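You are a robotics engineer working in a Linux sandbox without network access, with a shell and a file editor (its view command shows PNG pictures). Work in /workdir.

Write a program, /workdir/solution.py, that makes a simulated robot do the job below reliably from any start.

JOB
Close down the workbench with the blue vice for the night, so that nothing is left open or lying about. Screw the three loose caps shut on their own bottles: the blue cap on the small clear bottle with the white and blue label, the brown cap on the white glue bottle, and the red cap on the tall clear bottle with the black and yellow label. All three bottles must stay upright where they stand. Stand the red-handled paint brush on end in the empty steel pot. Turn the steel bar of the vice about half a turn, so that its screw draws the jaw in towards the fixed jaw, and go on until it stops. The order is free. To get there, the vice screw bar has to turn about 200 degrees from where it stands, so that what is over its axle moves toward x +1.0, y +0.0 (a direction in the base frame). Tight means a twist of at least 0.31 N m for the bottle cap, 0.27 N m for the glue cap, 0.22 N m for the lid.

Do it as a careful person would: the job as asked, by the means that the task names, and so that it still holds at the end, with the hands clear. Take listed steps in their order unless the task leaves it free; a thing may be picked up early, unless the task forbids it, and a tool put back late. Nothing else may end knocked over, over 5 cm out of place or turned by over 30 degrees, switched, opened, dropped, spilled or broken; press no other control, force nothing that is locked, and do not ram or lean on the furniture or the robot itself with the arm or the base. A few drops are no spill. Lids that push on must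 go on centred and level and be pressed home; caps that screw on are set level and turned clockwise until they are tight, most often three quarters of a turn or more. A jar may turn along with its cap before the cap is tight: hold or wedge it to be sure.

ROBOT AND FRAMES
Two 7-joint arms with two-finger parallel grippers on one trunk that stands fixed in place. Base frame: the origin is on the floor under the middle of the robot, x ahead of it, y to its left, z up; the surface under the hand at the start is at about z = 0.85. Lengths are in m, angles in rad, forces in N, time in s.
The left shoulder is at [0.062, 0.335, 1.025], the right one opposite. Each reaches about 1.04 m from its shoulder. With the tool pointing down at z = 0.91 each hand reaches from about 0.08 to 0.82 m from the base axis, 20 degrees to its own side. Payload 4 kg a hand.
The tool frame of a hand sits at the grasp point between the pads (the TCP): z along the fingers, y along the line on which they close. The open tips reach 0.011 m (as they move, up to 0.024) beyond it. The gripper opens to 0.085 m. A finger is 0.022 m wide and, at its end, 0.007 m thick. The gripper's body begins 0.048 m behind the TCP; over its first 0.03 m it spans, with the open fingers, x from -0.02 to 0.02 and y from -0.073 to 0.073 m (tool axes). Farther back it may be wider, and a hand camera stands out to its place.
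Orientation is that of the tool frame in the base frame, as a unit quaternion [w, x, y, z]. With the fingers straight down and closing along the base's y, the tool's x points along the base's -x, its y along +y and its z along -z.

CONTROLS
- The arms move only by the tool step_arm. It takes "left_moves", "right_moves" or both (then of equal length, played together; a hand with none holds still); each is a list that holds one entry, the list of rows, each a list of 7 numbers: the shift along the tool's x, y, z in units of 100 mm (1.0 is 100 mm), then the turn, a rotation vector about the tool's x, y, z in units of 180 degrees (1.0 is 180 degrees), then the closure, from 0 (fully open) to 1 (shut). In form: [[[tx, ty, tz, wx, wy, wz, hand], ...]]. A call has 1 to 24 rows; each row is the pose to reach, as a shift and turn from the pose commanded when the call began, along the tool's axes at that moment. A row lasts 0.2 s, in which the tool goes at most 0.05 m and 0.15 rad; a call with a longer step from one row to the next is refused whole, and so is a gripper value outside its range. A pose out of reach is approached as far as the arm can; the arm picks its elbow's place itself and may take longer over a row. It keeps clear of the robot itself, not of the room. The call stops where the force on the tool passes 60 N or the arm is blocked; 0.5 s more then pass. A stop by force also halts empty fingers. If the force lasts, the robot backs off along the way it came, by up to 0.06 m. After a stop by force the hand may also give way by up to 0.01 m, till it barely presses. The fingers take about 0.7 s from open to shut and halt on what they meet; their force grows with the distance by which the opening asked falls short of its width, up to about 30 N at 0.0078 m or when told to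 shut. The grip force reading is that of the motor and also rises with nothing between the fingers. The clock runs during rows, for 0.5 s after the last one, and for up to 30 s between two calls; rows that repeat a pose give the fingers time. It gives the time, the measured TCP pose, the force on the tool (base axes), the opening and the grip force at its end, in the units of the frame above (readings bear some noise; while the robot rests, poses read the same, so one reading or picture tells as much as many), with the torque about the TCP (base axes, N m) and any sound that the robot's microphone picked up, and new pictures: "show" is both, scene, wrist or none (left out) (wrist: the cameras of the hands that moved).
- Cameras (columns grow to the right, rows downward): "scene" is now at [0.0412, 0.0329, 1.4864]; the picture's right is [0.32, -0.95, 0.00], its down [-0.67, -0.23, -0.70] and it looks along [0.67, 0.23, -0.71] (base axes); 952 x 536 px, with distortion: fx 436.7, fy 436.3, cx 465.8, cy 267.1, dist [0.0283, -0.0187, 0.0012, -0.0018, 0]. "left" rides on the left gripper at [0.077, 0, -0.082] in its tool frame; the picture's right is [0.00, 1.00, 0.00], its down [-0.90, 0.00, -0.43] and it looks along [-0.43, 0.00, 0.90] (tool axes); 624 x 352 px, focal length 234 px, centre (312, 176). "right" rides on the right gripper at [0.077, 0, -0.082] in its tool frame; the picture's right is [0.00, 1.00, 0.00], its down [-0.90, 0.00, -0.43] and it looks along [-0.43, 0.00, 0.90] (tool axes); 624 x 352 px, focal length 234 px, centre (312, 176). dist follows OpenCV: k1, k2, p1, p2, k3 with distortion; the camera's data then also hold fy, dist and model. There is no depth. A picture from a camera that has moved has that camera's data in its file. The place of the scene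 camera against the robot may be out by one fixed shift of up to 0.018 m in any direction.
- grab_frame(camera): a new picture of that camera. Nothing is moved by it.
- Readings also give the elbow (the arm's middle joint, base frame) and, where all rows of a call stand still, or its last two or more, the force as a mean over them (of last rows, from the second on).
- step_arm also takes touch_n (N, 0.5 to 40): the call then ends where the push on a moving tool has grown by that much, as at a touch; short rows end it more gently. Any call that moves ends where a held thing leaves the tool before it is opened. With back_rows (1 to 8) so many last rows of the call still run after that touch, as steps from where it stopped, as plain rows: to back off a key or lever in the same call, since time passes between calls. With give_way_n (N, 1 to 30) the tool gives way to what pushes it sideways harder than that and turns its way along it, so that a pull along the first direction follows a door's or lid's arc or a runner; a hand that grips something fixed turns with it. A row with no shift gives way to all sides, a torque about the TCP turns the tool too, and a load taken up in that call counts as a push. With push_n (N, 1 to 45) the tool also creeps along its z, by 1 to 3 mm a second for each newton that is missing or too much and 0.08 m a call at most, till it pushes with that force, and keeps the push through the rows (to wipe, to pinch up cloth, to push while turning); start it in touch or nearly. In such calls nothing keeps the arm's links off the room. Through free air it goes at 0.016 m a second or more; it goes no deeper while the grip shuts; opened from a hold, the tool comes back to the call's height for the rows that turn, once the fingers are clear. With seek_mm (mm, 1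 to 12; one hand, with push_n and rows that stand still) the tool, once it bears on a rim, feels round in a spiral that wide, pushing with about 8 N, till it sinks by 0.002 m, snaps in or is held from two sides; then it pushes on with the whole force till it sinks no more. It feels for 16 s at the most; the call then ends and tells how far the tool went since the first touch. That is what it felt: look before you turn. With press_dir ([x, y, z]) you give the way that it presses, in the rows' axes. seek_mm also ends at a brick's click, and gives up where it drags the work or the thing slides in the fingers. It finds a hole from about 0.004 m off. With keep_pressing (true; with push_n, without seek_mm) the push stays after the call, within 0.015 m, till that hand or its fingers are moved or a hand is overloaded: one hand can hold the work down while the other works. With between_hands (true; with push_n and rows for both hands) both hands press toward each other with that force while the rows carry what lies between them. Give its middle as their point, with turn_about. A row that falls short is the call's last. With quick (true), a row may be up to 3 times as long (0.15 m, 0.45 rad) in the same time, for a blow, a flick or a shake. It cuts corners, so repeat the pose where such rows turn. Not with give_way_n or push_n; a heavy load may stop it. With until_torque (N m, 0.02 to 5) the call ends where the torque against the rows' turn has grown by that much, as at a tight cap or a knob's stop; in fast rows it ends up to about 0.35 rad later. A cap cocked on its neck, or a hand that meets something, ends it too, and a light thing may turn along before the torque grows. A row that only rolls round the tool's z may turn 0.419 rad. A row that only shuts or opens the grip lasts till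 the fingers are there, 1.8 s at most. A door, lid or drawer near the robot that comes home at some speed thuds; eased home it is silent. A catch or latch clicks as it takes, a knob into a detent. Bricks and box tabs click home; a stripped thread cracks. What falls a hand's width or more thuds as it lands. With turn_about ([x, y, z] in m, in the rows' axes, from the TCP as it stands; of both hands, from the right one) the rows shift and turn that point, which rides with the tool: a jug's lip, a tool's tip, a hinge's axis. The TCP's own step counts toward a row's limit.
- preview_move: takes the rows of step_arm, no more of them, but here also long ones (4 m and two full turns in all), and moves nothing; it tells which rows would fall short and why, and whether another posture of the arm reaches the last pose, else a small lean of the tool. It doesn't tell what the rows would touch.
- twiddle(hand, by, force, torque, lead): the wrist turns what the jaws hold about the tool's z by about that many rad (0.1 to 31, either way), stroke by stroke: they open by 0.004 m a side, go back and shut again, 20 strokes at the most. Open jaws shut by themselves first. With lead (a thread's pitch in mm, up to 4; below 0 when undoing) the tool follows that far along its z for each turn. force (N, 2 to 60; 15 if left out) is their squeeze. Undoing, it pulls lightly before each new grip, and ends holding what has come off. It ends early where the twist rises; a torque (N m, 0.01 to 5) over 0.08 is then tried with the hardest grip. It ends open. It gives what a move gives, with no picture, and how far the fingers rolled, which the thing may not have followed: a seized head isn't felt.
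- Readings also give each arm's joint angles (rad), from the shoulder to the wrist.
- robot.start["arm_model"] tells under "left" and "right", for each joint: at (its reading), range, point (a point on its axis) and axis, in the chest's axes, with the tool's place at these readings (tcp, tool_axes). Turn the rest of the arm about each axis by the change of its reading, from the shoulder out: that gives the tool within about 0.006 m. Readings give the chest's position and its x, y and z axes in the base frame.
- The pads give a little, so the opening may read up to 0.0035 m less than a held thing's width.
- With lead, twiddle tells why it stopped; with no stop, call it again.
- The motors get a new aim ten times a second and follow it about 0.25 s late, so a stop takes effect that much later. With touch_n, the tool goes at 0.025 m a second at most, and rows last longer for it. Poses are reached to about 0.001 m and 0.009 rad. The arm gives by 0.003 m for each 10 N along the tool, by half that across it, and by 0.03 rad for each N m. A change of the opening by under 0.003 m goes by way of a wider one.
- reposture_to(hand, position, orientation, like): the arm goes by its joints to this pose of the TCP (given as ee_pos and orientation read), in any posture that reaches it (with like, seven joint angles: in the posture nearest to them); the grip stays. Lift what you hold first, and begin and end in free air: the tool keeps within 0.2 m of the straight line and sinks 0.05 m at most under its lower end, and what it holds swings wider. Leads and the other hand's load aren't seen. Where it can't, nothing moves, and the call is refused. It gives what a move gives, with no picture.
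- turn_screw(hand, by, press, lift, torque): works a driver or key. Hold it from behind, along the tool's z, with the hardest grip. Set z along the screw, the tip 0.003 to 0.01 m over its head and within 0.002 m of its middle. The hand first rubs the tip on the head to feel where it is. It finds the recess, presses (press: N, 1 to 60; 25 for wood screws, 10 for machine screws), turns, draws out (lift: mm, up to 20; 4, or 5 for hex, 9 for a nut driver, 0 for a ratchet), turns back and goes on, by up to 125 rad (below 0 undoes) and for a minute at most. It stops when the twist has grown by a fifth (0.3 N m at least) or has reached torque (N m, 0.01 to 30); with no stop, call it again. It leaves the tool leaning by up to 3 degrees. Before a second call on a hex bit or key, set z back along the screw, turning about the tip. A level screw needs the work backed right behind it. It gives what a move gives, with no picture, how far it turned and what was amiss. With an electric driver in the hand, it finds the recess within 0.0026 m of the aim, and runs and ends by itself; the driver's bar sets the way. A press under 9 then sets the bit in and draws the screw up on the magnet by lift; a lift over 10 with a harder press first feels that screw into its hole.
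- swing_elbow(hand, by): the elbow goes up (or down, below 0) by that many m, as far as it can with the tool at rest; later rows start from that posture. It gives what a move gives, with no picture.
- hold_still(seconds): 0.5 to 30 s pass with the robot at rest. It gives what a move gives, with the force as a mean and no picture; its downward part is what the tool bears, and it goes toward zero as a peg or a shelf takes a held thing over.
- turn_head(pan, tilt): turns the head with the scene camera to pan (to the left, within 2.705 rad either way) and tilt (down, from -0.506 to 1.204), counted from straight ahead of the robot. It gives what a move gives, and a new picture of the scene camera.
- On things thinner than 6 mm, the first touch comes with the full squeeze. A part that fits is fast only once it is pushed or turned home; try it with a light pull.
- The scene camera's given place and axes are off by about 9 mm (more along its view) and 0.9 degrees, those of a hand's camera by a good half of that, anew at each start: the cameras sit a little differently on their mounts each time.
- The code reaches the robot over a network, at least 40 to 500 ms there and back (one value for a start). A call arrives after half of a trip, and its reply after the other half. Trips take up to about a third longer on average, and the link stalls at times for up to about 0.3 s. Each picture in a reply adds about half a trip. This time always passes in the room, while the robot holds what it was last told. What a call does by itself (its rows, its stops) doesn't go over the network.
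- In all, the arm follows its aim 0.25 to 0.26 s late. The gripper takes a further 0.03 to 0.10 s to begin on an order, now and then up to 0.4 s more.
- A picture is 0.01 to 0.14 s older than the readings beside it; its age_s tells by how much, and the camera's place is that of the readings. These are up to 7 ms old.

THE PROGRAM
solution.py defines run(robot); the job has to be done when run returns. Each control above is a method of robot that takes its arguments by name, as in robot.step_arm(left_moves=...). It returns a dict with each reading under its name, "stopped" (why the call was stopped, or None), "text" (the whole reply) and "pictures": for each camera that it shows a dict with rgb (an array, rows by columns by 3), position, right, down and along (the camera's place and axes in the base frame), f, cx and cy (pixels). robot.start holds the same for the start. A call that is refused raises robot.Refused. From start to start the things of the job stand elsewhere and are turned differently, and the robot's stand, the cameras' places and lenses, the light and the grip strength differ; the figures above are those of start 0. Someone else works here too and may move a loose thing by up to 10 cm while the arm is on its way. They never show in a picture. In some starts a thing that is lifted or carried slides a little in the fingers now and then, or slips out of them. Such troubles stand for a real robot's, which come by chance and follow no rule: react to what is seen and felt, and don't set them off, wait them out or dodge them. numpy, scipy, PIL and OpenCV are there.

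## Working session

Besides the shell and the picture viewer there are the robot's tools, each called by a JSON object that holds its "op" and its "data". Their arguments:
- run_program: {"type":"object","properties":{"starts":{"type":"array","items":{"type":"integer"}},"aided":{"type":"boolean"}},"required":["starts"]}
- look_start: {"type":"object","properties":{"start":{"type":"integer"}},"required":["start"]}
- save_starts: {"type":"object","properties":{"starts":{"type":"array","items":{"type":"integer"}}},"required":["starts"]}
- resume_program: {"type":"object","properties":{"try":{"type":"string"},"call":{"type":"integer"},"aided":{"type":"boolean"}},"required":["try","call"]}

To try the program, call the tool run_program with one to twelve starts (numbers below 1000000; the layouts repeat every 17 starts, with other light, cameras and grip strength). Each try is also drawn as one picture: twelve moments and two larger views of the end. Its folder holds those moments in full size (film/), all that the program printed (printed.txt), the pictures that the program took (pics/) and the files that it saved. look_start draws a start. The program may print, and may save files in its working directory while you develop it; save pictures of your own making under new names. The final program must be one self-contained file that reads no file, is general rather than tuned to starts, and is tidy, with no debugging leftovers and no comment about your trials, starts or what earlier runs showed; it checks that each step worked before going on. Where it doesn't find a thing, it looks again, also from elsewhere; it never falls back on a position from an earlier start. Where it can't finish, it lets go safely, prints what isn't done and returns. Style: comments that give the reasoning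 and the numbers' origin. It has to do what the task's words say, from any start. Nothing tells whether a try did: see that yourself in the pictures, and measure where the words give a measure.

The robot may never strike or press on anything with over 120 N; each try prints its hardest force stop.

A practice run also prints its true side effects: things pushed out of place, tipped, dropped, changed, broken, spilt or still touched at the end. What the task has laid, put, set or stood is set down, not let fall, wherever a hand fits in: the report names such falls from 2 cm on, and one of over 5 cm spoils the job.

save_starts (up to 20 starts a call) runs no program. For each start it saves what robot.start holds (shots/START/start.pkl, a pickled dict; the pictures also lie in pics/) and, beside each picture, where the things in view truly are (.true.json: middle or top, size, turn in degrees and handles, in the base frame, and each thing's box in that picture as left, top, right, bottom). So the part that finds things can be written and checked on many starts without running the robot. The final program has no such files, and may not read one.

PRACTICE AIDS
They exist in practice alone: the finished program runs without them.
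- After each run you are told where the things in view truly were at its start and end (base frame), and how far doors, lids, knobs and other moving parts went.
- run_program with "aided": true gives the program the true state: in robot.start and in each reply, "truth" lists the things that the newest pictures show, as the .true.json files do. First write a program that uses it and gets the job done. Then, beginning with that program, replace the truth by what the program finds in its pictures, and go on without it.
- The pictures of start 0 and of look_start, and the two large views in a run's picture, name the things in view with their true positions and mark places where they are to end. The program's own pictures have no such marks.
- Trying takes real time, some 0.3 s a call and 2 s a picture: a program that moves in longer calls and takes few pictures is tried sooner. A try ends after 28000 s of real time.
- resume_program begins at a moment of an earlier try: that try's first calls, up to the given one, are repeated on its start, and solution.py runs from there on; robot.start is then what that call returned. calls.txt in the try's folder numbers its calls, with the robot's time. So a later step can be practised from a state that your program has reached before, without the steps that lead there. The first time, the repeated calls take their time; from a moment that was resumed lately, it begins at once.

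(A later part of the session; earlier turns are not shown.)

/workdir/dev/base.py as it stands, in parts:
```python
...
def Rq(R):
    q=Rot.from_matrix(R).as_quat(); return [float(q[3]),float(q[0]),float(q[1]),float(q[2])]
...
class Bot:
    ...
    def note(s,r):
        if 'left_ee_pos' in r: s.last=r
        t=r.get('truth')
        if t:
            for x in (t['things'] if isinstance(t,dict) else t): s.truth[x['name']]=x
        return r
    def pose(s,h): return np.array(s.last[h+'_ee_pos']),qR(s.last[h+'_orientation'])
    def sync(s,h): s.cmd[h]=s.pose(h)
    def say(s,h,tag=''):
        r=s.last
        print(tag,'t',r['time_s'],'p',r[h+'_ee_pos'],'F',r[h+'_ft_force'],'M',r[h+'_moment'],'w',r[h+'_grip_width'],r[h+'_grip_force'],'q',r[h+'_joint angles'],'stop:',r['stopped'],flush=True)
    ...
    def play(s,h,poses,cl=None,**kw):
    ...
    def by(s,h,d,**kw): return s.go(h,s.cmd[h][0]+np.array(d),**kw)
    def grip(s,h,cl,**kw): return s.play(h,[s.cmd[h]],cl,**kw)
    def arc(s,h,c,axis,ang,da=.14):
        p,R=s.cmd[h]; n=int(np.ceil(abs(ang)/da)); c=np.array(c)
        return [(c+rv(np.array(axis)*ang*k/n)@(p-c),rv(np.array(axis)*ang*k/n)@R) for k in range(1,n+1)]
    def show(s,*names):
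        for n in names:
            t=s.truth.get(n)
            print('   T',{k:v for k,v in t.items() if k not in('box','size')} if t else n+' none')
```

View /workdir/runs/002_start0/film.png

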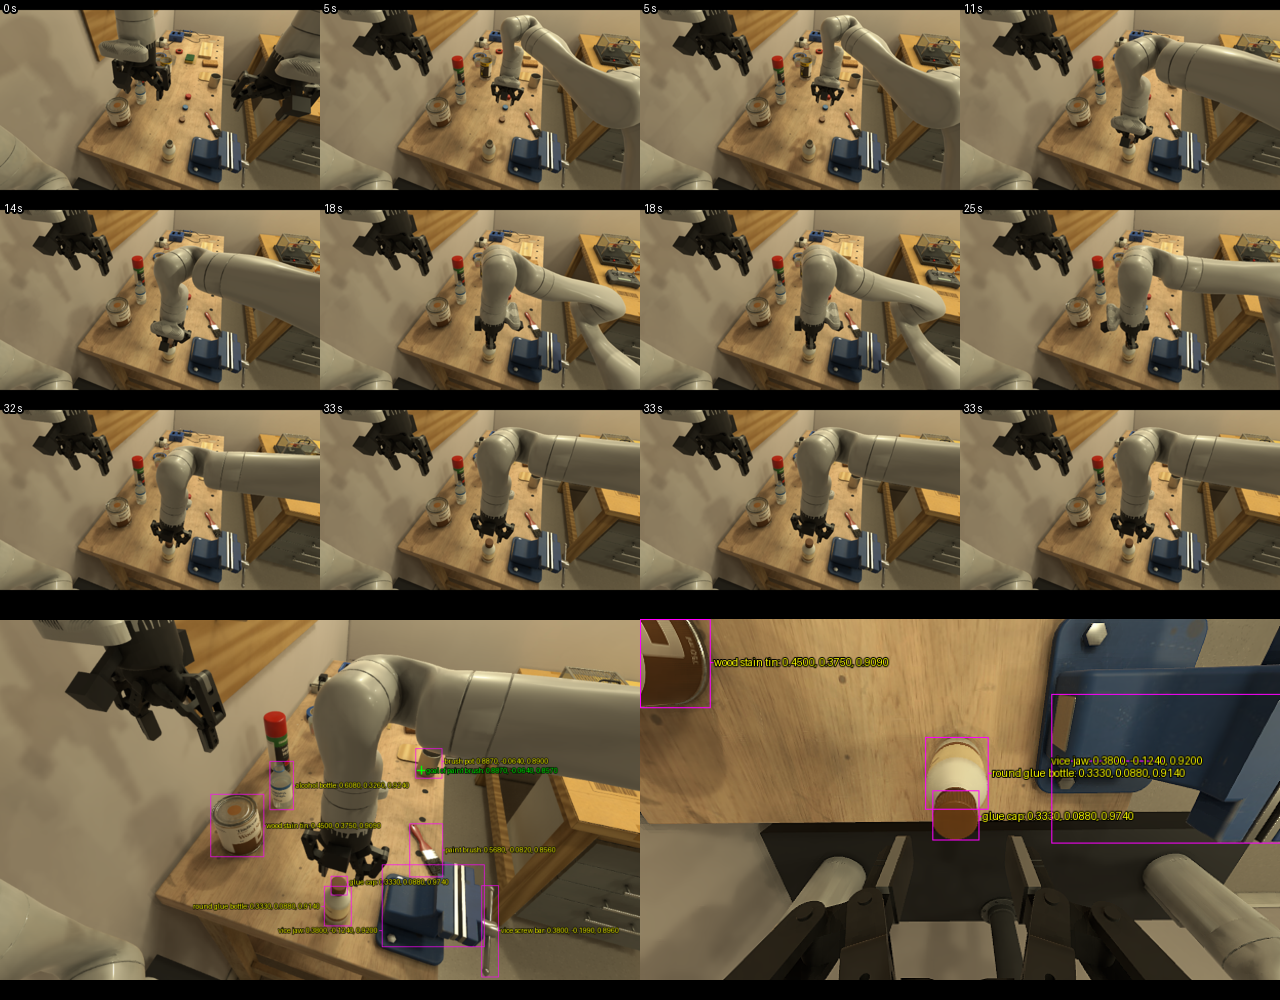

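```bash
cd /workdir; cat > dev/e2.py <<'E'
def run(robot):
    b=Bot(robot); h='right'
    b.grip(h,.5); b.play(h,b.arc(h,b.cmd[h][0],Z,3.0,da=.4)); b.grip(h,1); b.say(h,'regrip')
    for push,tq in ((20,.1),(20,.2),(20,.3),(43,.2),(43,.3),(43,.35),(43,.45),(43,.6)):
        b.play(h,[b.cmd[h]]*6,push_n=push,keep_pressing=True)
        R0=b.pose(h)[1]
        r=b.play(h,b.arc(h,b.cmd[h][0],Z,-.4,da=.04),push_n=push,until_torque=tq,keep_pressing=True,show='wrist'); b.say(h,f'turn {push} {tq}'); b.show('glue cap','round glue bottle')
        print('turned',Rot.from_matrix(b.pose(h)[1]@R0.T).as_rotvec(),[l for l in r['text'].split('\n') if not l.startswith(('left_','right_','chest','head','time'))])
    b.grip(h,.4)
    b.by(h,[0,0,.05],show='both'); b.show('glue cap','round glue bottle')
E
cat dev/base.py dev/e2.py > solution.py
```

```text
(no output)
```

{"op": "resume_program", "data": {"try": "runs/002_start0", "call": 13, "aided": true}}

```text
start 0: the program ran to its end; ended at 78 s after 21 calls; force stops 0; side effects: none; picture: runs/003_start0/film.png
truly, at the start (base frame, m): alcohol bottle middle [0.608, 0.326, 0.924], turned -96.0 degrees; round glue bottle middle [0.333, 0.087, 0.914], turned 128.0 degrees; sugar soap bottle middle [0.878, 0.257, 0.971], turned -116.0 degrees; paint brush middle [0.568, -0.082, 0.856], turned -150.0 degrees; brush pot middle [0.887, -0.064, 0.89], turned 179.0 degrees; vice screw bar middle [0.38, -0.199, 0.896], turned to 200.0 degrees (shut 0.0, open 200.0); vice jaw middle [0.38, -0.124, 0.92], slid to 0.0033 (shut 0.0, open 0.08); wood stain tin middle [0.45, 0.375, 0.909], turned -10.0 degrees; glue cap middle [0.544, 0.07, 0.858], turned -90.0 degrees
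truly, at the end (base frame, m): alcohol bottle middle [0.608, 0.326, 0.924], turned -96.0 degrees; round glue bottle middle [0.325, 0.097, 0.914], turned 77.0 degrees; sugar soap bottle middle [0.878, 0.257, 0.971], turned -116.0 degrees; paint brush middle [0.568, -0.082, 0.856], turned -150.0 degrees; brush pot middle [0.887, -0.064, 0.89], turned 179.0 degrees; vice screw bar middle [0.38, -0.199, 0.896], turned to 200.0 degrees (shut 0.0, open 200.0); glue cap middle [0.325, 0.097, 0.974], turned -29.0 degrees; vice jaw middle [0.38, -0.124, 0.92], slid to 0.0033 (shut 0.0, open 0.08); wood stain tin middle [0.45, 0.375, 0.909], turned -10.0 degrees; bottle cap middle [0.634, 0.07, 0.858], turned -90.0 degrees; lid middle [0.724, 0.07, 0.861], turned -90.0 degrees
truly, parts that move: vice screw bar turns from 0 (shut) to 200 (open) degrees: 200 at the start, 200 to 200 on the way, 200 at the end; vice jaw slides from 0 (shut) to 80 (open) mm: 3.3 at the start, 3.3 to 3.3 on the way, 3.3 at the end
.0, 'tilt': 0, 'foot_top_z': [0.85, 0.978]}
turned [ 0.0018  0.0037 -0.0179] ["right joints allow a turn about the tool's z of: [4.189, -2.793]", 'stopped in row 2 (right hand): the torque grew by the amount asked; the commanded pose is now the measured one']
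turn 43 0.3 t 60.4 p [0.3299, 0.0958, 0.9737] F [-1.4, -2.3, 43.4] M [-0.15, 0.0, 0.04] w 0.033 29.7 q [0.38, 0.827, -1.26, 1.408, 0.796, 1.428, 0.141] stop: None
   T {'name': 'glue cap', 'centre': [0.331, 0.094, 0.974], 'yaw': 32.0, 'tilt': 1, 'foot_top_z': [0.965, 0.982]}
   T {'name': 'round glue bottle', 'centre': [0.331, 0.093, 0.914], 'yaw': 137.0, 'tilt': 1, 'foot_top_z': [0.849, 0.978]}
turned [ 0.0128 -0.0058 -0.3913] ["right joints allow a turn about the tool's z of: [4.363, -3.142]"]
turn 43 0.35 t 65.9 p [0.3309, 0.0966, 0.9675] F [0.0, -1.7, 43.1] M [-0.17, 0.08, 0.12] w 0.0368 30.2 q [0.414, 0.775, -1.145, 1.426, 0.731, 1.361, -0.211] stop: None
   T {'name': 'glue cap', 'centre': [0.331, 0.094, 0.973], 'yaw': 21.0, 'tilt': 0, 'foot_top_z': [0.965, 0.982]}
   T {'name': 'round glue bottle', 'centre': [0.331, 0.094, 0.914], 'yaw': 127.0, 'tilt': 0, 'foot_top_z': [0.85, 0.978]}
turned [ 0.0039 -0.0026 -0.3954] ["right joints allow a turn about the tool's z of: [4.014, -3.665]"]
turn 43 0.45 t 71.3 p [0.331, 0.0972, 0.962] F [0.2, 0.2, 40.0] M [-0.13, 0.06, 0.16] w 0.041 29.7 q [0.466, 0.73, -1.025, 1.429, 0.663, 1.316, -0.562] stop: None
   T {'name': 'glue cap', 'centre': [0.33, 0.095, 0.974], 'yaw': -1.0, 'tilt': 0, 'foot_top_z': [0.965, 0.982]}
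   T {'name': 'round glue bottle', 'centre': [0.33, 0.094, 0.914], 'yaw': 105.0, 'tilt': 0, 'foot_top_z': [0.85, 0.978]}
turned [ 0.0019 -0.0036 -0.3979] ["right joints allow a turn about the tool's z of: [3.84, -4.014]"]
turn 43 0.6 t 76.0 p [0.3314, 0.097, 0.9545] F [-0.7, -0.7, 39.4] M [-0.09, 0.13, 0.21] w 0.0466 29.4 q [0.522, 0.7, -0.901, 1.426, 0.588, 1.278, -0.906] stop: None
   T {'name': 'glue cap', 'centre': [0.329, 0.095, 0.974], 'yaw': -25.0, 'tilt': 0, 'foot_top_z': [0.965, 0.982]}
   T {'name': 'round glue bottle', 'centre': [0.329, 0.095, 0.914], 'yaw': 81.0, 'tilt': 0, 'foot_top_z': [0.85, 0.978]}
turned [ 0.0011  0.0052 -0.3972] ["right joints allow a turn about the tool's z of: [3.142, -4.363]"]
   T {'name': 'glue cap', 'centre': [0.325, 0.097, 0.974], 'yaw': -29.0, 'tilt': 0, 'foot_top_z': [0.966, 0.982]}
   T {'name': 'round glue bottle', 'centre': [0.325, 0.097, 0.914], 'yaw': 77.0, 'tilt': 0, 'foot_top_z': [0.85, 0.978]}
```

```bash
cd /workdir; ls runs; cut -c1-330 runs/$(ls runs | tail -1)/printed.txt
```

```text
002_start0
003_start0
regrip t 37.0 p [0.3323, 0.0868, 0.9795] F [0.4, -0.3, 0.0] M [-0.01, -0.03, 0.0] w 0.0288 29.8 q [0.361, 1.025, -1.574, 1.36, 1.016, 1.693, 1.232] stop: None
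turn 20 0.1 t 40.0 p [0.3317, 0.0874, 0.9797] F [0.1, -0.2, 0.8] M [-0.06, -0.01, 0.02] w 0.0288 29.9 q [0.36, 1.018, -1.564, 1.365, 1.009, 1.679, 1.216] stop: stopped in row 2 (right hand): the torque grew by the amount asked; the commanded pose is now the measured one
   T {'name': 'glue cap', 'centre': [0.333, 0.087, 0.974], 'yaw': 89.0, 'tilt': 0, 'foot_top_z': [0.966, 0.982]}
   T {'name': 'round glue bottle', 'centre': [0.333, 0.087, 0.914], 'yaw': -166.0, 'tilt': 1, 'foot_top_z': [0.85, 0.978]}
turned [-0.002   0.0021 -0.0181] ["right joints allow a turn about the tool's z of: [4.887, -1.92]", 'stopped in row 2 (right hand): the torque grew by the amount asked; the commanded pose is now the measured one']
turn 20 0.2 t 46.3 p [0.3309, 0.0899, 0.9794] F [0.0, 1.4, 19.3] M [0.06, -0.05, 0.1] w 0.0288 29.7 q [0.356, 0.958, -1.478, 1.375, 0.942, 1.6, 0.864] stop: None
   T {'name': 'glue cap', 'centre': [0.331, 0.089, 0.974], 'yaw': 67.0, 'tilt': 0, 'foot_top_z': [0.966, 0.982]}
   T {'name': 'round glue bottle', 'centre': [0.331, 0.089, 0.914], 'yaw': 172.0, 'tilt': 0, 'foot_top_z': [0.85, 0.978]}
turned [ 0.008  -0.     -0.3915] ["right joints allow a turn about the tool's z of: [5.411, -2.269]"]
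turn 20 0.3 t 51.4 p [0.3314, 0.0905, 0.9793] F [0.3, 0.1, 21.7] M [-0.06, -0.03, 0.11] w 0.0288 29.4 q [0.361, 0.899, -1.382, 1.381, 0.871, 1.536, 0.511] stop: None
   T {'name': 'glue cap', 'centre': [0.332, 0.09, 0.974], 'yaw': 44.0, 'tilt': 0, 'foot_top_z': [0.966, 0.982]}
   T {'name': 'round glue bottle', 'centre': [0.332, 0.09, 0.914], 'yaw': 149.0, 'tilt': 0, 'foot_top_z': [0.85, 0.978]}
turned [ 0.0011 -0.0022 -0.3936] ["right joints allow a turn about the tool's z of: [5.061, -2.793]"]
turn 43 0.2 t 54.5 p [0.3316, 0.0911, 0.9784] F [-0.4, 0.0, 1.1] M [-0.05, -0.02, 0.04] w 0.0291 29.5 q [0.361, 0.89, -1.368, 1.384, 0.86, 1.52, 0.496] stop: stopped in row 2 (right hand): the torque grew by the amount asked; the commanded pose is now the measured one
   T {'name': 'glue cap', 'centre': [0.332, 0.09, 0.974], 'yaw': 43.0, 'tilt': 0, 'foot_top_z': [0.966, 0.982]}
   T {'name': 'round glue bottle', 'centre': [0.332, 0.09, 0.914], 'yaw': 149.0, 'tilt': 0, 'foot_top_z': [0.85, 0.978]}
turned [ 0.0018  0.0037 -0.0179] ["right joints allow a turn about the tool's z of: [4.189, -2.793]", 'stopped in row 2 (right hand): the torque grew by the amount asked; the commanded pose is now the measured one']
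turn 43 0.3 t 60.4 p [0.3299, 0.0958, 0.9737] F [-1.4, -2.3, 43.4] M [-0.15, 0.0, 0.04] w 0.033 29.7 q [0.38, 0.827, -1.26, 1.408, 0.796, 1.428, 0.141] stop: None
   T {'name': 'glue cap', 'centre': [0.331, 0.094, 0.974], 'yaw': 32.0, 'tilt': 1, 'foot_top_z': [0.965, 0.982]}
   T {'name': 'round glue bottle', 'centre': [0.331, 0.093, 0.914], 'yaw': 137.0, 'tilt': 1, 'foot_top_z': [0.849, 0.978]}
turned [ 0.0128 -0.0058 -0.3913] ["right joints allow a turn about the tool's z of: [4.363, -3.142]"]
turn 43 0.35 t 65.9 p [0.3309, 0.0966, 0.9675] F [0.0, -1.7, 43.1] M [-0.17, 0.08, 0.12] w 0.0368 30.2 q [0.414, 0.775, -1.145, 1.426, 0.731, 1.361, -0.211] stop: None
   T {'name': 'glue cap', 'centre': [0.331, 0.094, 0.973], 'yaw': 21.0, 'tilt': 0, 'foot_top_z': [0.965, 0.982]}
   T {'name': 'round glue bottle', 'centre': [0.331, 0.094, 0.914], 'yaw': 127.0, 'tilt': 0, 'foot_top_z': [0.85, 0.978]}
turned [ 0.0039 -0.0026 -0.3954] ["right joints allow a turn about the tool's z of: [4.014, -3.665]"]
turn 43 0.45 t 71.3 p [0.331, 0.0972, 0.962] F [0.2, 0.2, 40.0] M [-0.13, 0.06, 0.16] w 0.041 29.7 q [0.466, 0.73, -1.025, 1.429, 0.663, 1.316, -0.562] stop: None
   T {'name': 'glue cap', 'centre': [0.33, 0.095, 0.974], 'yaw': -1.0, 'tilt': 0, 'foot_top_z': [0.965, 0.982]}
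   T {'name': 'round glue bottle', 'centre': [0.33, 0.094, 0.914], 'yaw': 105.0, 'tilt': 0, 'foot_top_z': [0.85, 0.978]}
turned [ 0.0019 -0.0036 -0.3979] ["right joints allow a turn about the tool's z of: [3.84, -4.014]"]
turn 43 0.6 t 76.0 p [0.3314, 0.097, 0.9545] F [-0.7, -0.7, 39.4] M [-0.09, 0.13, 0.21] w 0.0466 29.4 q [0.522, 0.7, -0.901, 1.426, 0.588, 1.278, -0.906] stop: None
   T {'name': 'glue cap', 'centre': [0.329, 0.095, 0.974], 'yaw': -25.0, 'tilt': 0, 'foot_top_z': [0.965, 0.982]}
   T {'name': 'round glue bottle', 'centre': [0.329, 0.095, 0.914], 'yaw': 81.0, 'tilt': 0, 'foot_top_z': [0.85, 0.978]}
turned [ 0.0011  0.0052 -0.3972] ["right joints allow a turn about the tool's z of: [3.142, -4.363]"]
   T {'name': 'glue cap', 'centre': [0.325, 0.097, 0.974], 'yaw': -29.0, 'tilt': 0, 'foot_top_z': [0.966, 0.982]}
   T {'name': 'round glue bottle', 'centre': [0.325, 0.097, 0.914], 'yaw': 77.0, 'tilt': 0, 'foot_top_z': [0.85, 0.978]}
```

```bash
cd /workdir; cat > dev/mont.py <<'E'
import sys
from PIL import Image, ImageDraw
def mont(files,out,cols=2,scale=1.0):
    ims=[Image.open(f).convert('RGB') for f in files]
    w=int(max(i.width for i in ims)*scale); h=int(max(i.height for i in ims)*scale)
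    M=Image.new('RGB',(w*cols,h*((len(ims)+cols-1)//cols)))
    for k,(i,f) in enumerate(zip(ims,files)):
        i=i.resize((int(i.width*scale),int(i.height*scale)),Image.LANCZOS)
        ImageDraw.Draw(i).text((3,3),f[-22:],fill=(0,255,0))
        M.paste(i,((k%cols)*w,(k//cols)*h))
    M.save(out,quality=92)
if __name__=='__main__':
    mont(sys.argv[3:],'/workdir/dev/v.jpg',int(sys.argv[1]),float(sys.argv[2]))
E
cd runs/002_start0/pics; python3 /workdir/dev/mont.py 2 1.3 002_right.png 004_right.png 006_right.png 007_right.png
```

```text
(no output)
```

View /workdir/dev/v.jpg

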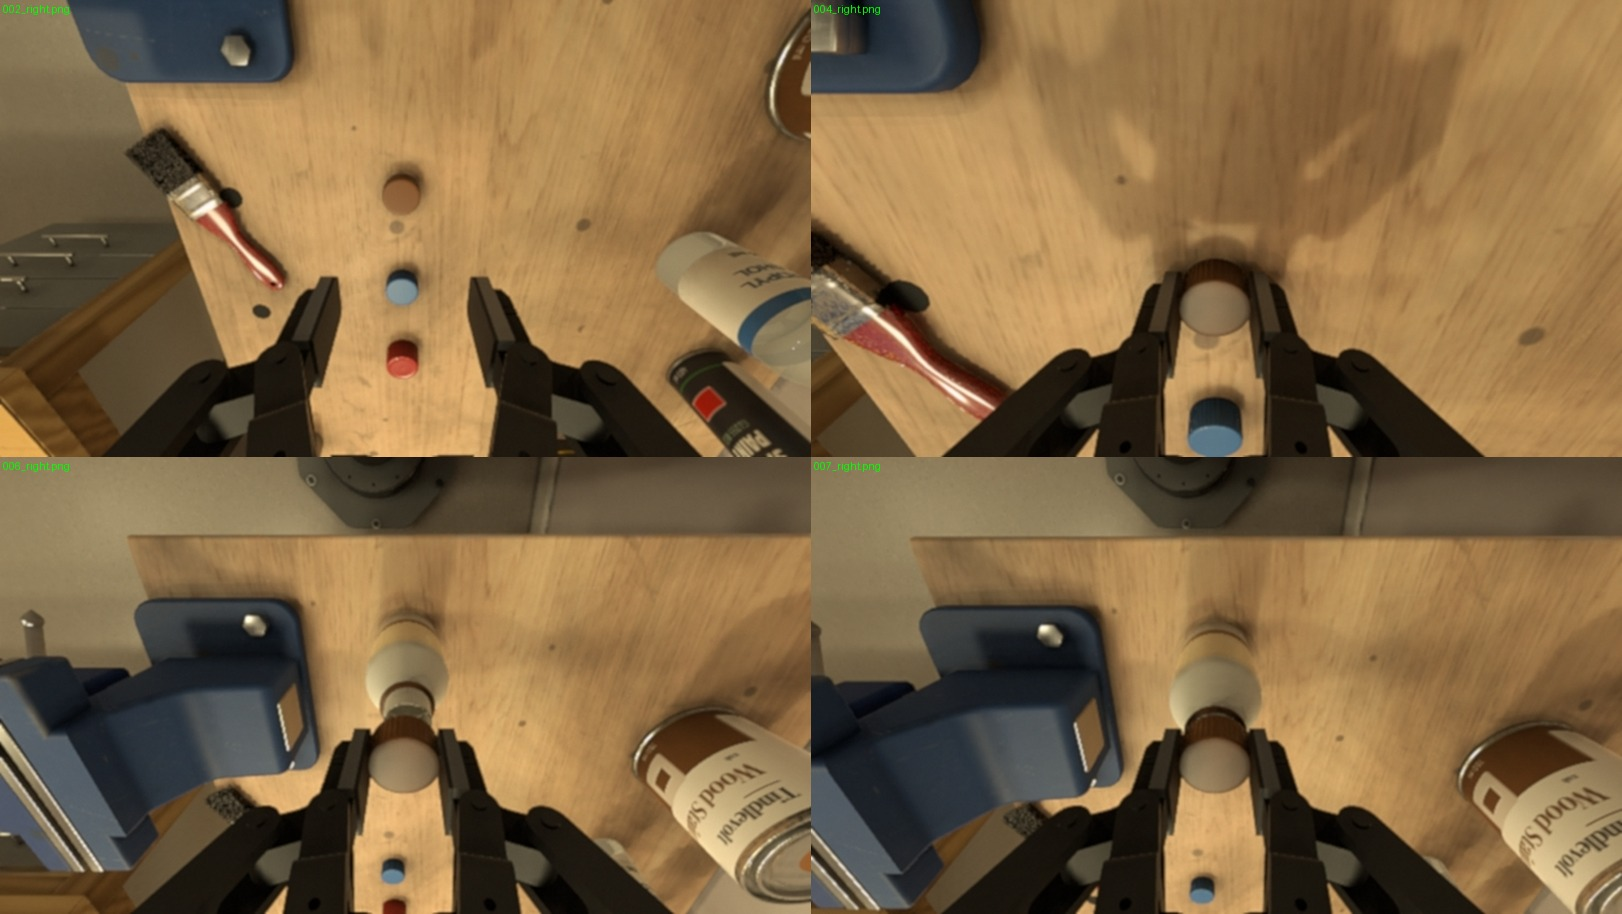

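```bash
cd /workdir
cat > dev/kin.py <<'E'
import numpy as np
from scipy.spatial.transform import Rotation

X, Y, Z = np.eye(3)


def turn(vector):
    """Rotation matrix (or a stack of them) of a rotation vector."""
    vector = np.asarray(vector, float)
    flat = Rotation.from_rotvec(vector.reshape(-1, 3)).as_matrix()
    return flat.reshape(vector.shape[:-1] + (3, 3))


def rotvec(matrix):
    flat = Rotation.from_matrix(matrix.reshape(-1, 3, 3)).as_rotvec()
    return flat.reshape(matrix.shape[:-2] + (3,))


def about(axis, angle):
    return turn(np.multiply.outer(angle, axis))


def unit(v):
    return v / np.maximum(np.linalg.norm(v, axis=-1, keepdims=True), 1e-12)


def wrap(angle):
    return (angle + np.pi) % (2 * np.pi) - np.pi


def attitude(yaw, lean=0.0, roll=0.0):
    """Tool axes: lean 0 points down, lean pi/2 points level along yaw.

    With roll 0 the fingers close along a level line and the camera is on top.
    """
    return about(Z, yaw) @ about(Y, -np.asarray(lean, float)) @ np.diag([1.0, -1, -1]) @ about(Z, roll)


class Chain:
    """Kinematics of one arm, on stacks of joint vectors."""

    def __init__(self, model, chest, chest_axes):
        axes = np.array(chest_axes, float).T
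        self.at = np.array(model["at"])
        self.limit = np.array(model["range"])
        self.point = np.array(model["point"]) @ axes.T + chest
        self.axis = unit(np.array(model["axis"]) @ axes.T)
        self.tcp = axes @ model["tcp"] + chest
        self.tool = Rotation.from_matrix(axes @ np.array(model["tool_axes"]).T).as_matrix()
        self.skew = np.array([np.cross(np.eye(3), a) for a in self.axis])
        # With all joints at zero the arm stands straight up and its axes are z, y, z, y, z, y, z.
        _, tool, points, along = self.forward(np.zeros(7))
        self.sign = np.sign(along[:, 1] + along[:, 2])
        self.upright = tool
        self.shoulder = np.append(points[0, :2], points[1, 2])
        self.upper, self.fore = np.diff(points[[1, 3, 5], 2])
        self.hand = self.forward(np.zeros(7))[0][2] - points[5, 2]

    def forward(self, q):
        """TCP, tool axes, a point on each joint and each joint's axis."""
        d = (np.asarray(q) - self.at)[..., None, None]
        rot = np.broadcast_to(np.eye(3), d.shape[:-3] + (3, 3))
        shift = np.zeros(d.shape[:-3] + (3,))
        points, axes = [], []
        for i, k in enumerate(self.skew):
            points.append(rot @ self.point[i] + shift)
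            axes.append(rot @ self.axis[i])
            angle = d[..., i, :, :]
            rot = rot @ (np.eye(3) + np.sin(angle) * k + (1 - np.cos(angle)) * (k @ k))
            shift = points[-1] - rot @ self.point[i]
        return rot @ self.tcp + shift, rot @ self.tool, np.stack(points, -2), np.stack(axes, -2)

    def settle(self, q, p, rot, rounds=5):
        """Newton steps from q to the pose; also tells which poses were met."""
        q = np.array(q, float)
        for k in range(rounds + 1):
            tcp, tool, points, axes = self.forward(q)
            spin = 0.5 * np.cross(tool, rot, axis=-2).sum(-1)
            error = np.concatenate([p - tcp, 0.3 * spin], -1)
            if k == rounds:
                break
            jac = np.concatenate([np.cross(axes, tcp[..., None, :] - points), 0.3 * axes], -1)
            gram = np.swapaxes(jac, -1, -2) @ jac + 2e-5 * np.eye(6)
            step = (jac @ np.linalg.solve(gram, error[..., None]))[..., 0]
            step /= np.maximum(1, np.abs(step).max(-1, keepdims=True) / 0.3)
            q = np.clip(q + step, self.limit[:, 0] + 0.02, self.limit[:, 1] - 0.02)
        facing = (tool * rot).sum((-1, -2)) > 2
        return q, (np.linalg.norm(error, axis=-1) < 7e-4) & facing

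    def inverse(self, p, rot, swivel, flip=False):
        """Joints for a pose, with the elbow swung by swivel from the top.

        The arm is nearly a shoulder ball, an elbow and a wrist ball, which has a closed
        form; Newton steps then make up for the small offsets of the real joints.
        """
        swivel = np.asarray(swivel, float)
        reach = p - self.hand * rot[..., 2] - self.shoulder
        a, b = self.upper, self.fore
        length = np.clip(np.linalg.norm(reach, axis=-1), 0.2, a + b - 5e-4)[..., None]
        line = unit(reach)
        up = unit(Z - line * line[..., 2:])
        side = up * np.cos(swivel)[..., None] + np.cross(line, up) * np.sin(swivel)[..., None]
        along = (a * a - b * b + length ** 2) / (2 * length)
        elbow = line * along + side * np.sqrt(np.maximum(a * a - along ** 2, 0))
        q1 = np.arctan2(elbow[..., 1], elbow[..., 0])
        q2 = np.arccos(np.clip(elbow[..., 2] / a, -1, 1))
        # An elbow behind the shoulder is reached by leaning back, not by turning round.
        back = np.abs(wrap(q1 - np.arctan2(line[..., 1], line[..., 0]))) > np.pi / 2
        q1, q2 = wrap(q1 + np.pi * back), np.where(back, -q2, q2)
        frame = about(Z, q1) @ about(Y, q2)
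        fore = np.einsum("...ji,...j->...i", frame, unit(line * length - elbow))
        q3, q4 = np.arctan2(fore[..., 1], fore[..., 0]), np.arccos(np.clip(fore[..., 2], -1, 1))
        frame = frame @ about(Z, q3) @ about(Y, q4)
        wrist = np.swapaxes(frame, -1, -2) @ rot @ self.upright.T
        q5 = np.arctan2(wrist[..., 1, 2], wrist[..., 0, 2])
        q6 = np.arccos(np.clip(wrist[..., 2, 2], -1, 1))
        q7 = np.arctan2(wrist[..., 2, 1], -wrist[..., 2, 0])
        q5, q6, q7 = wrap(q5 + np.pi * flip), np.where(flip, -q6, q6), wrap(q7 + np.pi * flip)
        q = np.stack([q1, q2, q3, q4, q5, q6, q7], -1) * self.sign
        return self.settle(np.clip(q, self.limit[:, 0], self.limit[:, 1]), p, rot)
E
cat > dev/t_kin.py <<'E'
import pickle,time,sys
sys.path.insert(0,'/workdir/dev')
from kin import *
np.set_printoptions(precision=4,suppress=True,linewidth=160)
d=pickle.load(open('/workdir/shots/0/start.pkl','rb'))
for h in('left','right'):
    c=Chain(d['arm_model'][h],np.array(d['chest position']),d['chest axes'])
    print(c.sign,c.shoulder,c.upper,c.fore,c.hand,c.upright, c.forward(np.zeros(7))[2])
    d2=pickle.load(open('/workdir/shots/5/start.pkl','rb'))
    print(c.forward(d2[h+'_joint angles'])[0],d2[h+'_ee_pos'])
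    N=3000; rng=np.random.default_rng(0)
    p=rng.uniform([.3,-.2,.9],[.7,.4,1.2],(N,3)); R=attitude(rng.uniform(-1,1,N),rng.uniform(0,1.5,N))
    t=time.time(); q,ok=c.inverse(p,R,rng.uniform(-1,1,N)); print(time.time()-t,ok.mean())
print(c.forward([0.422, 1.243, -1.96, 1.36, 1.304, 2.002, 3.082])[0],[0.3326, 0.0864, 0.9934])
E
python3 dev/t_kin.py
```

```text
[-1.  1.  1.  1.  1.  1.  1.] [0.0602 0.3299 1.025 ] 0.42075857164253727 0.31437864855694353 0.3094999997134429 [[-1.     -0.0002  0.    ]
 [ 0.0002 -1.     -0.0001]
 [ 0.     -0.0001  1.    ]] [[0.0602 0.3299 0.8966]
 [0.0602 0.3353 1.025 ]
 [0.0602 0.3416 1.2353]
 [0.0602 0.3352 1.4458]
 [0.0602 0.3289 1.6542]
 [0.0602 0.3287 1.7601]
 [0.0603 0.3285 1.9275]]
[0.3082 0.3409 1.2449] [0.308, 0.3411, 1.2447]
0.10026264190673828 0.816
[ 1.  1. -1.  1. -1.  1. -1.] [ 0.06   -0.3301  1.025 ] 0.4207582971534696 0.31433243617907625 0.3095000377417203 [[-1.     -0.0002 -0.    ]
 [ 0.0002 -1.     -0.0001]
 [-0.     -0.0001  1.    ]] [[ 0.06   -0.3301  0.8966]
 [ 0.06   -0.3354  1.025 ]
 [ 0.06   -0.3419  1.2353]
 [ 0.0601 -0.3355  1.4458]
 [ 0.0601 -0.3291  1.6541]
 [ 0.06   -0.329   1.7601]
 [ 0.06   -0.3287  1.9276]]
[ 0.4592 -0.0274  1.2038] [0.459, -0.0276, 1.2042]
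0.09026527404785156 0.6886666666666666
[0.3326 0.086  0.9939] [0.3326, 0.0864, 0.9934]
```

```bash
cd /workdir; cat > dev/e3.py <<'E'
def run(robot):
    import time
    b=Bot(robot); st=robot.start
    ch={h:Chain(st['arm_model'][h],np.array(st['chest position']),st['chest axes']) for h in('left','right')}
    log=[]
    def rep(h,p,R,sw=0.):
        q,ok=ch[h].inverse(np.array(p),R,sw)
        t0=b.last['time_s']; w=time.time()
        try:
            r=b.note(robot.reposture_to(hand=h,position=list(map(float,p)),orientation=Rq(R),like=list(map(float,q))))
        except robot.Refused as e:
            print('REFUSED',p,ok,q,e); return
        b.sync(h)
        print(h,p,ok,q,'\n   got',np.array(r[h+'_joint angles'])-q,'dt',round(r['time_s']-t0,1),'real',round(time.time()-w,1),[l for l in r['text'].split('\n') if not l.startswith(('left_','right_','chest','head','time','right joints','left joints'))])
    def shot(*cams):
        for c in cams:
            w=time.time()
            r=b.note(robot.grab_frame(camera=c)); print('   shot',len(log),c,round(time.time()-w,1),r['pictures'][c]['position'],list(r) if not log else '')
            log.append(dict(cam=c,pic=r['pictures'][c],last={k:v for k,v in b.last.items() if k!='pictures'}))
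    d=np.radians
    rep('left',[.3,.3,1.45],attitude(0,d(70)))
    rep('right',[.3,-.35,1.45],attitude(0,d(70)))
    b.note(robot.turn_head(pan=.15,tilt=.8)); shot('scene')
    b.note(robot.turn_head(pan=.6,tilt=.3)); shot('scene')
    b.note(robot.turn_head(pan=-.7,tilt=.6)); shot('scene')
    b.note(robot.turn_head(pan=.15,tilt=.7))
    for p,R in (([.45,-.1,1.2],attitude(0,d(25))),([.75,0,1.2],attitude(.3,d(45))),([.55,.1,1.2],attitude(1.2,d(45))),([.5,-.05,1.2],attitude(-1.2,0)),
                ([.38,-.2,1.05],attitude(1.57,d(25))),([.38,-.3,.96],attitude(1.57,d(70))),([.4,-.2,1.1],attitude(.5,d(40))),([.55,-.1,1.05],attitude(0,0)),
                ([.55,.2,1.0],attitude(1.,d(70))),([.6,.1,1.1],attitude(1.,d(70))),([.78,.18,1.05],attitude(.6,d(85))),([.6,0,1.1],attitude(.6,d(70))),([.38,-.02,1.05],attitude(1.9,d(50))),([.4,-.1,1.3],attitude(1.57,d(85)))):
        rep('right',p,R); shot('right')
    shot('scene')
    rep('right',[.4,-.1,1.3],attitude(1.57,d(90),1.57)); shot('scene')
    rep('right',[.3,-.35,1.45],attitude(0,d(70)))
    for p,R in (([.45,.25,1.2],attitude(0,d(25))),([.75,.25,1.22],attitude(-.2,d(45))),([.55,.1,1.2],attitude(-1.,d(45))),([.5,.2,1.2],attitude(1.2,0))):
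        rep('left',p,R); shot('left')
    pickle.dump((st,log),open('log.pkl','wb'))
E
cat dev/base.py dev/kin.py dev/e3.py > solution.py
```

```text
(no output)
```

{"op": "run_program", "data": {"starts": [0], "aided": true}}

```text
start 0: the program ran to its end; ended at 149 s after 49 calls; force stops 0; side effects: none; picture: runs/004_start0/film.png
truly, at the start (base frame, m): alcohol bottle middle [0.608, 0.326, 0.924], turned -96.0 degrees; round glue bottle middle [0.333, 0.087, 0.914], turned 128.0 degrees; sugar soap bottle middle [0.878, 0.257, 0.971], turned -116.0 degrees; paint brush middle [0.568, -0.082, 0.856], turned -150.0 degrees; brush pot middle [0.887, -0.064, 0.89], turned 179.0 degrees; vice screw bar middle [0.38, -0.199, 0.896], turned to 200.0 degrees (shut 0.0, open 200.0); vice jaw middle [0.38, -0.124, 0.92], slid to 0.0033 (shut 0.0, open 0.08); wood stain tin middle [0.45, 0.375, 0.909], turned -10.0 degrees; glue cap middle [0.544, 0.07, 0.858], turned -90.0 degrees
truly, at the end (base frame, m): alcohol bottle middle [0.608, 0.326, 0.924], turned -96.0 degrees; round glue bottle middle [0.333, 0.087, 0.914], turned 128.0 degrees; sugar soap bottle middle [0.878, 0.257, 0.971], turned -116.0 degrees; paint brush middle [0.568, -0.082, 0.856], turned -150.0 degrees; brush pot middle [0.887, -0.064, 0.89], turned 179.0 degrees; foam model stand middle [1.564, -1.513, 0.943], turned -90.0 degrees; vice screw bar middle [0.38, -0.199, 0.896], turned to 200.0 degrees (shut 0.0, open 200.0); wood stain tin middle [0.45, 0.375, 0.909], turned -10.0 degrees; lid middle [0.75, 0.395, 1.023], turned -10.0 degrees; glue cap middle [0.544, 0.07, 0.858], turned -90.0 degrees; vice jaw middle [0.38, -0.124, 0.92], slid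 to 0.0033 (shut 0.0, open 0.08); bottle cap middle [0.634, 0.07, 0.858], turned -90.0 degrees; spray can middle [0.75, 0.395, 0.939], turned -10.0 degrees; lid middle [0.724, 0.07, 0.861], turned -90.0 degrees
truly, parts that move: vice screw bar turns from 0 (shut) to 200 (open) degrees: 200 at the start, 200 to 200 on the way, 200 at the end; vice jaw slides from 0 (shut) to 80 (open) mm: 3.3 at the start, 3.3 to 3.3 on the way, 3.3 at the end
669 -2.6675  0.6358  2.853 ] 
   got [ 0.0137 -0.0001  0.0212 -0.0009  0.0145  0.0052 -0.024 ] dt 10.6 real 6.2 []
   shot 11 right 0.9 [0.5222 0.157  1.1   ] 
right [0.6, 0.1, 1.1] True [ 0.4495  0.4466  0.0004  1.8092 -2.0274  0.5803  2.3088] 
   got [ 0.0045  0.0004  0.0096 -0.0012  0.0024  0.0097 -0.0018] dt 3.0 real 2.1 []
   shot 12 right 0.5 [0.5721 0.0571 1.2002] 
right [0.78, 0.18, 1.05] False [ 0.5807  0.9224 -0.0819  1.3539  3.0343  0.6198 -3.0292] 
   got [-0.0957  0.0186 -0.1781 -0.0049  0.0117  0.0072  0.1722] dt 16.2 real 8.9 []
   shot 13 right 0.9 [0.7179 0.137  1.1336] 
right [0.6, 0, 1.1] True [ 0.5027  0.2904 -0.001   2.066  -2.9293  0.4438  2.9828] 
   got [ 0.2093  0.0006  0.266   0.007   0.1543  0.0252 -0.1958] dt 18.0 real 9.2 []
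   shot 14 right 1.0 [ 0.5577 -0.029   1.1998] 
right [0.38, -0.02, 1.05] True [ 0.2108  0.3458  0.0007  1.8046 -0.9131  1.2916  2.0981] 
   got [-0.0188 -0.0018 -0.0237  0.0034  0.0021 -0.0086 -0.0051] dt 6.6 real 3.6 []
   shot 15 right 1.0 [ 0.3833 -0.0331  1.1615] 
right [0.4, -0.1, 1.3] True [-0.228   0.1336  0.0011  1.8129 -1.4036  1.7498  1.9716] 
   got [ 0.048  -0.0026  0.0549 -0.0009 -0.0044  0.0082 -0.0046] dt 2.6 real 1.3 []
   shot 16 right 0.6 [ 0.3994 -0.1747  1.3841] 
   shot 17 scene 1.8 [0.0513 0.0161 1.4962] 
right [0.4, -0.1, 1.3] True [-0.2313  0.1613  0.0011  1.8732 -1.4658  1.7778  0.4755] 
   got [ 0.0533 -0.0043  0.0619  0.0008 -0.0052  0.0092 -0.0005] dt 5.8 real 3.0 []
   shot 18 scene 1.2 [0.0513 0.0161 1.4962] 
REFUSED [0.3, -0.35, 1.45] False [-2.2116 -0.5093  0.3295  1.5379 -1.6495  2.022   1.0865] it found no way there; nothing moved
left [0.45, 0.25, 1.2] True [ 0.2976 -0.0979  0.0027  1.5512  0.1293  1.271  -0.3071] 
   got [-0.0396  0.0039 -0.0337 -0.0062 -0.0073  0.005   0.0071] dt 9.7 real 6.8 []
   shot 19 left 0.9 [0.4847 0.2506 1.3057] 
left [0.75, 0.25, 1.22] True [ 0.0733  0.399  -0.0006  1.0884 -0.1156  0.8761  0.1637] 
   got [ 0.0057  0.004   0.0076 -0.0084 -0.0014  0.0069 -0.0027] dt 2.6 real 1.9 []
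   shot 20 left 0.5 [0.7462 0.2522 1.332 ] 
left [0.55, 0.1, 1.2] True [ 0.1199  0.1449  0.0011  1.4979 -0.6814  1.0475  1.0936] 
   got [-0.0549  0.0021 -0.0711 -0.0039  0.0204 -0.0095 -0.0146] dt 3.8 real 2.4 []
   shot 21 left 0.6 [0.5472 0.1033 1.3111] 
left [0.5, 0.2, 1.2] True [ 0.2844  0.3876  0.0006  0.8761 -0.0002  1.8778 -1.4842] 
   got [ 0.0126 -0.0056  0.0234  0.0069 -0.0098 -0.0068  0.0062] dt 8.5 real 4.6 []
   shot 22 left 1.0 [0.5266 0.2727 1.2808]
```

```bash
cd /workdir; cut -c1-330 runs/$(ls runs | tail -1)/printed.txt | head -50
```

```text
REFUSED [0.3, 0.3, 1.45] False [ 1.9674 -0.5209 -0.1825  1.507   1.4655  2.022  -1.113 ] it found no way there; nothing moved
REFUSED [0.3, -0.35, 1.45] False [-2.2116 -0.5093  0.3295  1.5379 -1.6495  2.022   1.0865] it found no way there; nothing moved
   shot 0 scene 1.2 [0.0451 0.0153 1.4858] ['stopped', 'text', 'taken', 'truth', 'pictures']
   shot 1 scene 1.1 [0.0454 0.0692 1.5429] 
   shot 2 scene 1.1 [ 0.0312 -0.0732  1.5073] 
right [0.45, -0.1, 1.2] True [ 0.7237  0.0817  0.0015  1.3736  0.2896  1.3587 -0.7362] 
   got [ 0.1033 -0.0027  0.1115  0.0034 -0.0086 -0.0027  0.0052] dt 10.3 real 7.4 []
   shot 3 right 1.1 [ 0.4842 -0.1003  1.3061] 
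right [0.75, 0, 1.2] True [ 0.5017  0.6028 -0.001   0.8168  0.1755  0.9541 -0.2458] 
   got [-0.0127  0.0012 -0.036  -0.0018  0.0335  0.0039 -0.0182] dt 2.6 real 1.4 []
   shot 4 right 0.6 [ 0.7462 -0.0019  1.3116] 
right [0.55, 0.1, 1.2] True [ 0.5006  0.376  -0.0003  1.1875 -0.5693  1.0052  0.8671] 
   got [-0.0366  0.003  -0.0557 -0.0055  0.0283 -0.0032 -0.0191] dt 4.3 real 3.2 []
   shot 5 right 0.9 [0.5485 0.0963 1.3117] 
right [0.5, -0.05, 1.2] False [ 0.5645  0.6053 -0.      0.5093 -0.      2.022  -1.7643] 
   got [ 0.0115 -0.0033  0.045   0.0037 -0.03    0.003   0.0173] dt 8.7 real 4.7 []
   shot 6 right 0.9 [ 0.5276 -0.1224  1.2814] 
right [0.38, -0.2, 1.05] True [-0.0044  0.0644  0.0017  1.8795 -0.464   1.2366  1.7397] 
   got [-0.0656 -0.0014 -0.0697 -0.0015  0.008  -0.0046 -0.0097] dt 11.3 real 5.2 []
   shot 7 right 0.9 [ 0.3789 -0.1651  1.1561] 
right [0.38, -0.3, 0.96] True [-0.6862  0.7006  0.0008  1.9757 -0.8149  1.5327  2.7871] 
   got [-0.0348  0.0014 -0.0478 -0.0017  0.0139 -0.0197 -0.0211] dt 4.1 real 2.0 []
   shot 8 right 0.5 [ 0.3793 -0.351   1.0603] 
right [0.4, -0.2, 1.1] True [ 0.2087 -0.3219  0.0061  2.1738 -0.3191  0.6384  0.4912] 
   got [-0.0077  0.0029 -0.0081 -0.0048  0.0011  0.0056  0.0028] dt 7.8 real 3.7 []
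   shot 9 right 0.9 [ 0.4052 -0.1965  1.2114] 
right [0.55, -0.1, 1.05] True [ 0.4368  0.5715  0.0001  1.061  -0.0001  1.5091 -0.4365] 
   got [ 0.0032 -0.0025  0.0049  0.005  -0.0029 -0.0061  0.0055] dt 3.9 real 1.8 []
   shot 10 right 0.6 [ 0.6258 -0.1     1.1309] 
right [0.55, 0.2, 1.0] True [ 0.7073  0.6481 -0.0002  1.8669 -2.6675  0.6358  2.853 ] 
   got [ 0.0137 -0.0001  0.0212 -0.0009  0.0145  0.0052 -0.024 ] dt 10.6 real 6.2 []
   shot 11 right 0.9 [0.5222 0.157  1.1   ] 
right [0.6, 0.1, 1.1] True [ 0.4495  0.4466  0.0004  1.8092 -2.0274  0.5803  2.3088] 
   got [ 0.0045  0.0004  0.0096 -0.0012  0.0024  0.0097 -0.0018] dt 3.0 real 2.1 []
   shot 12 right 0.5 [0.5721 0.0571 1.2002] 
right [0.78, 0.18, 1.05] False [ 0.5807  0.9224 -0.0819  1.3539  3.0343  0.6198 -3.0292] 
   got [-0.0957  0.0186 -0.1781 -0.0049  0.0117  0.0072  0.1722] dt 16.2 real 8.9 []
   shot 13 right 0.9 [0.7179 0.137  1.1336] 
right [0.6, 0, 1.1] True [ 0.5027  0.2904 -0.001   2.066  -2.9293  0.4438  2.9828] 
   got [ 0.2093  0.0006  0.266   0.007   0.1543  0.0252 -0.1958] dt 18.0 real 9.2 []
   shot 14 right 1.0 [ 0.5577 -0.029   1.1998] 
right [0.38, -0.02, 1.05] True [ 0.2108  0.3458  0.0007  1.8046 -0.9131  1.2916  2.0981] 
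   got [-0.0188 -0.0018 -0.0237  0.0034  0.0021 -0.0086 -0.0051] dt 6.6 real 3.6 []
   shot 15 right 1.0 [ 0.3833 -0.0331  1.1615] 
right [0.4, -0.1, 1.3] True [-0.228   0.1336  0.0011  1.8129 -1.4036  1.7498  1.9716] 
   got [ 0.048  -0.0026  0.0549 -0.0009 -0.0044  0.0082 -0.0046] dt 2.6 real 1.3 []
   shot 16 right 0.6 [ 0.3994 -0.1747  1.3841] 
   shot 17 scene 1.8 [0.0513 0.0161 1.4962] 
right [0.4, -0.1, 1.3] True [-0.2313  0.1613  0.0011  1.8732 -1.4658  1.7778  0.4755] 
   got [ 0.0533 -0.0043  0.0619  0.0008 -0.0052  0.0092 -0.0005] dt 5.8 real 3.0 []
```

```bash
cd /workdir; mkdir -p dev/p4; python3 - <<'E'
import pickle
from PIL import Image
st,log=pickle.load(open('/workdir/runs/004_start0/log.pkl','rb'))
for i,l in enumerate(log): Image.fromarray(l['pic']['rgb']).save(f'/workdir/dev/p4/{i:02d}.png')
E
cd dev/p4; python3 ../mont.py 3 1.0 03.png 04.png 05.png 06.png 07.png 08.png 09.png 10.png 11.png 12.png 13.png 14.png 15.png 16.png 20.png
```

```text
(no output)
```

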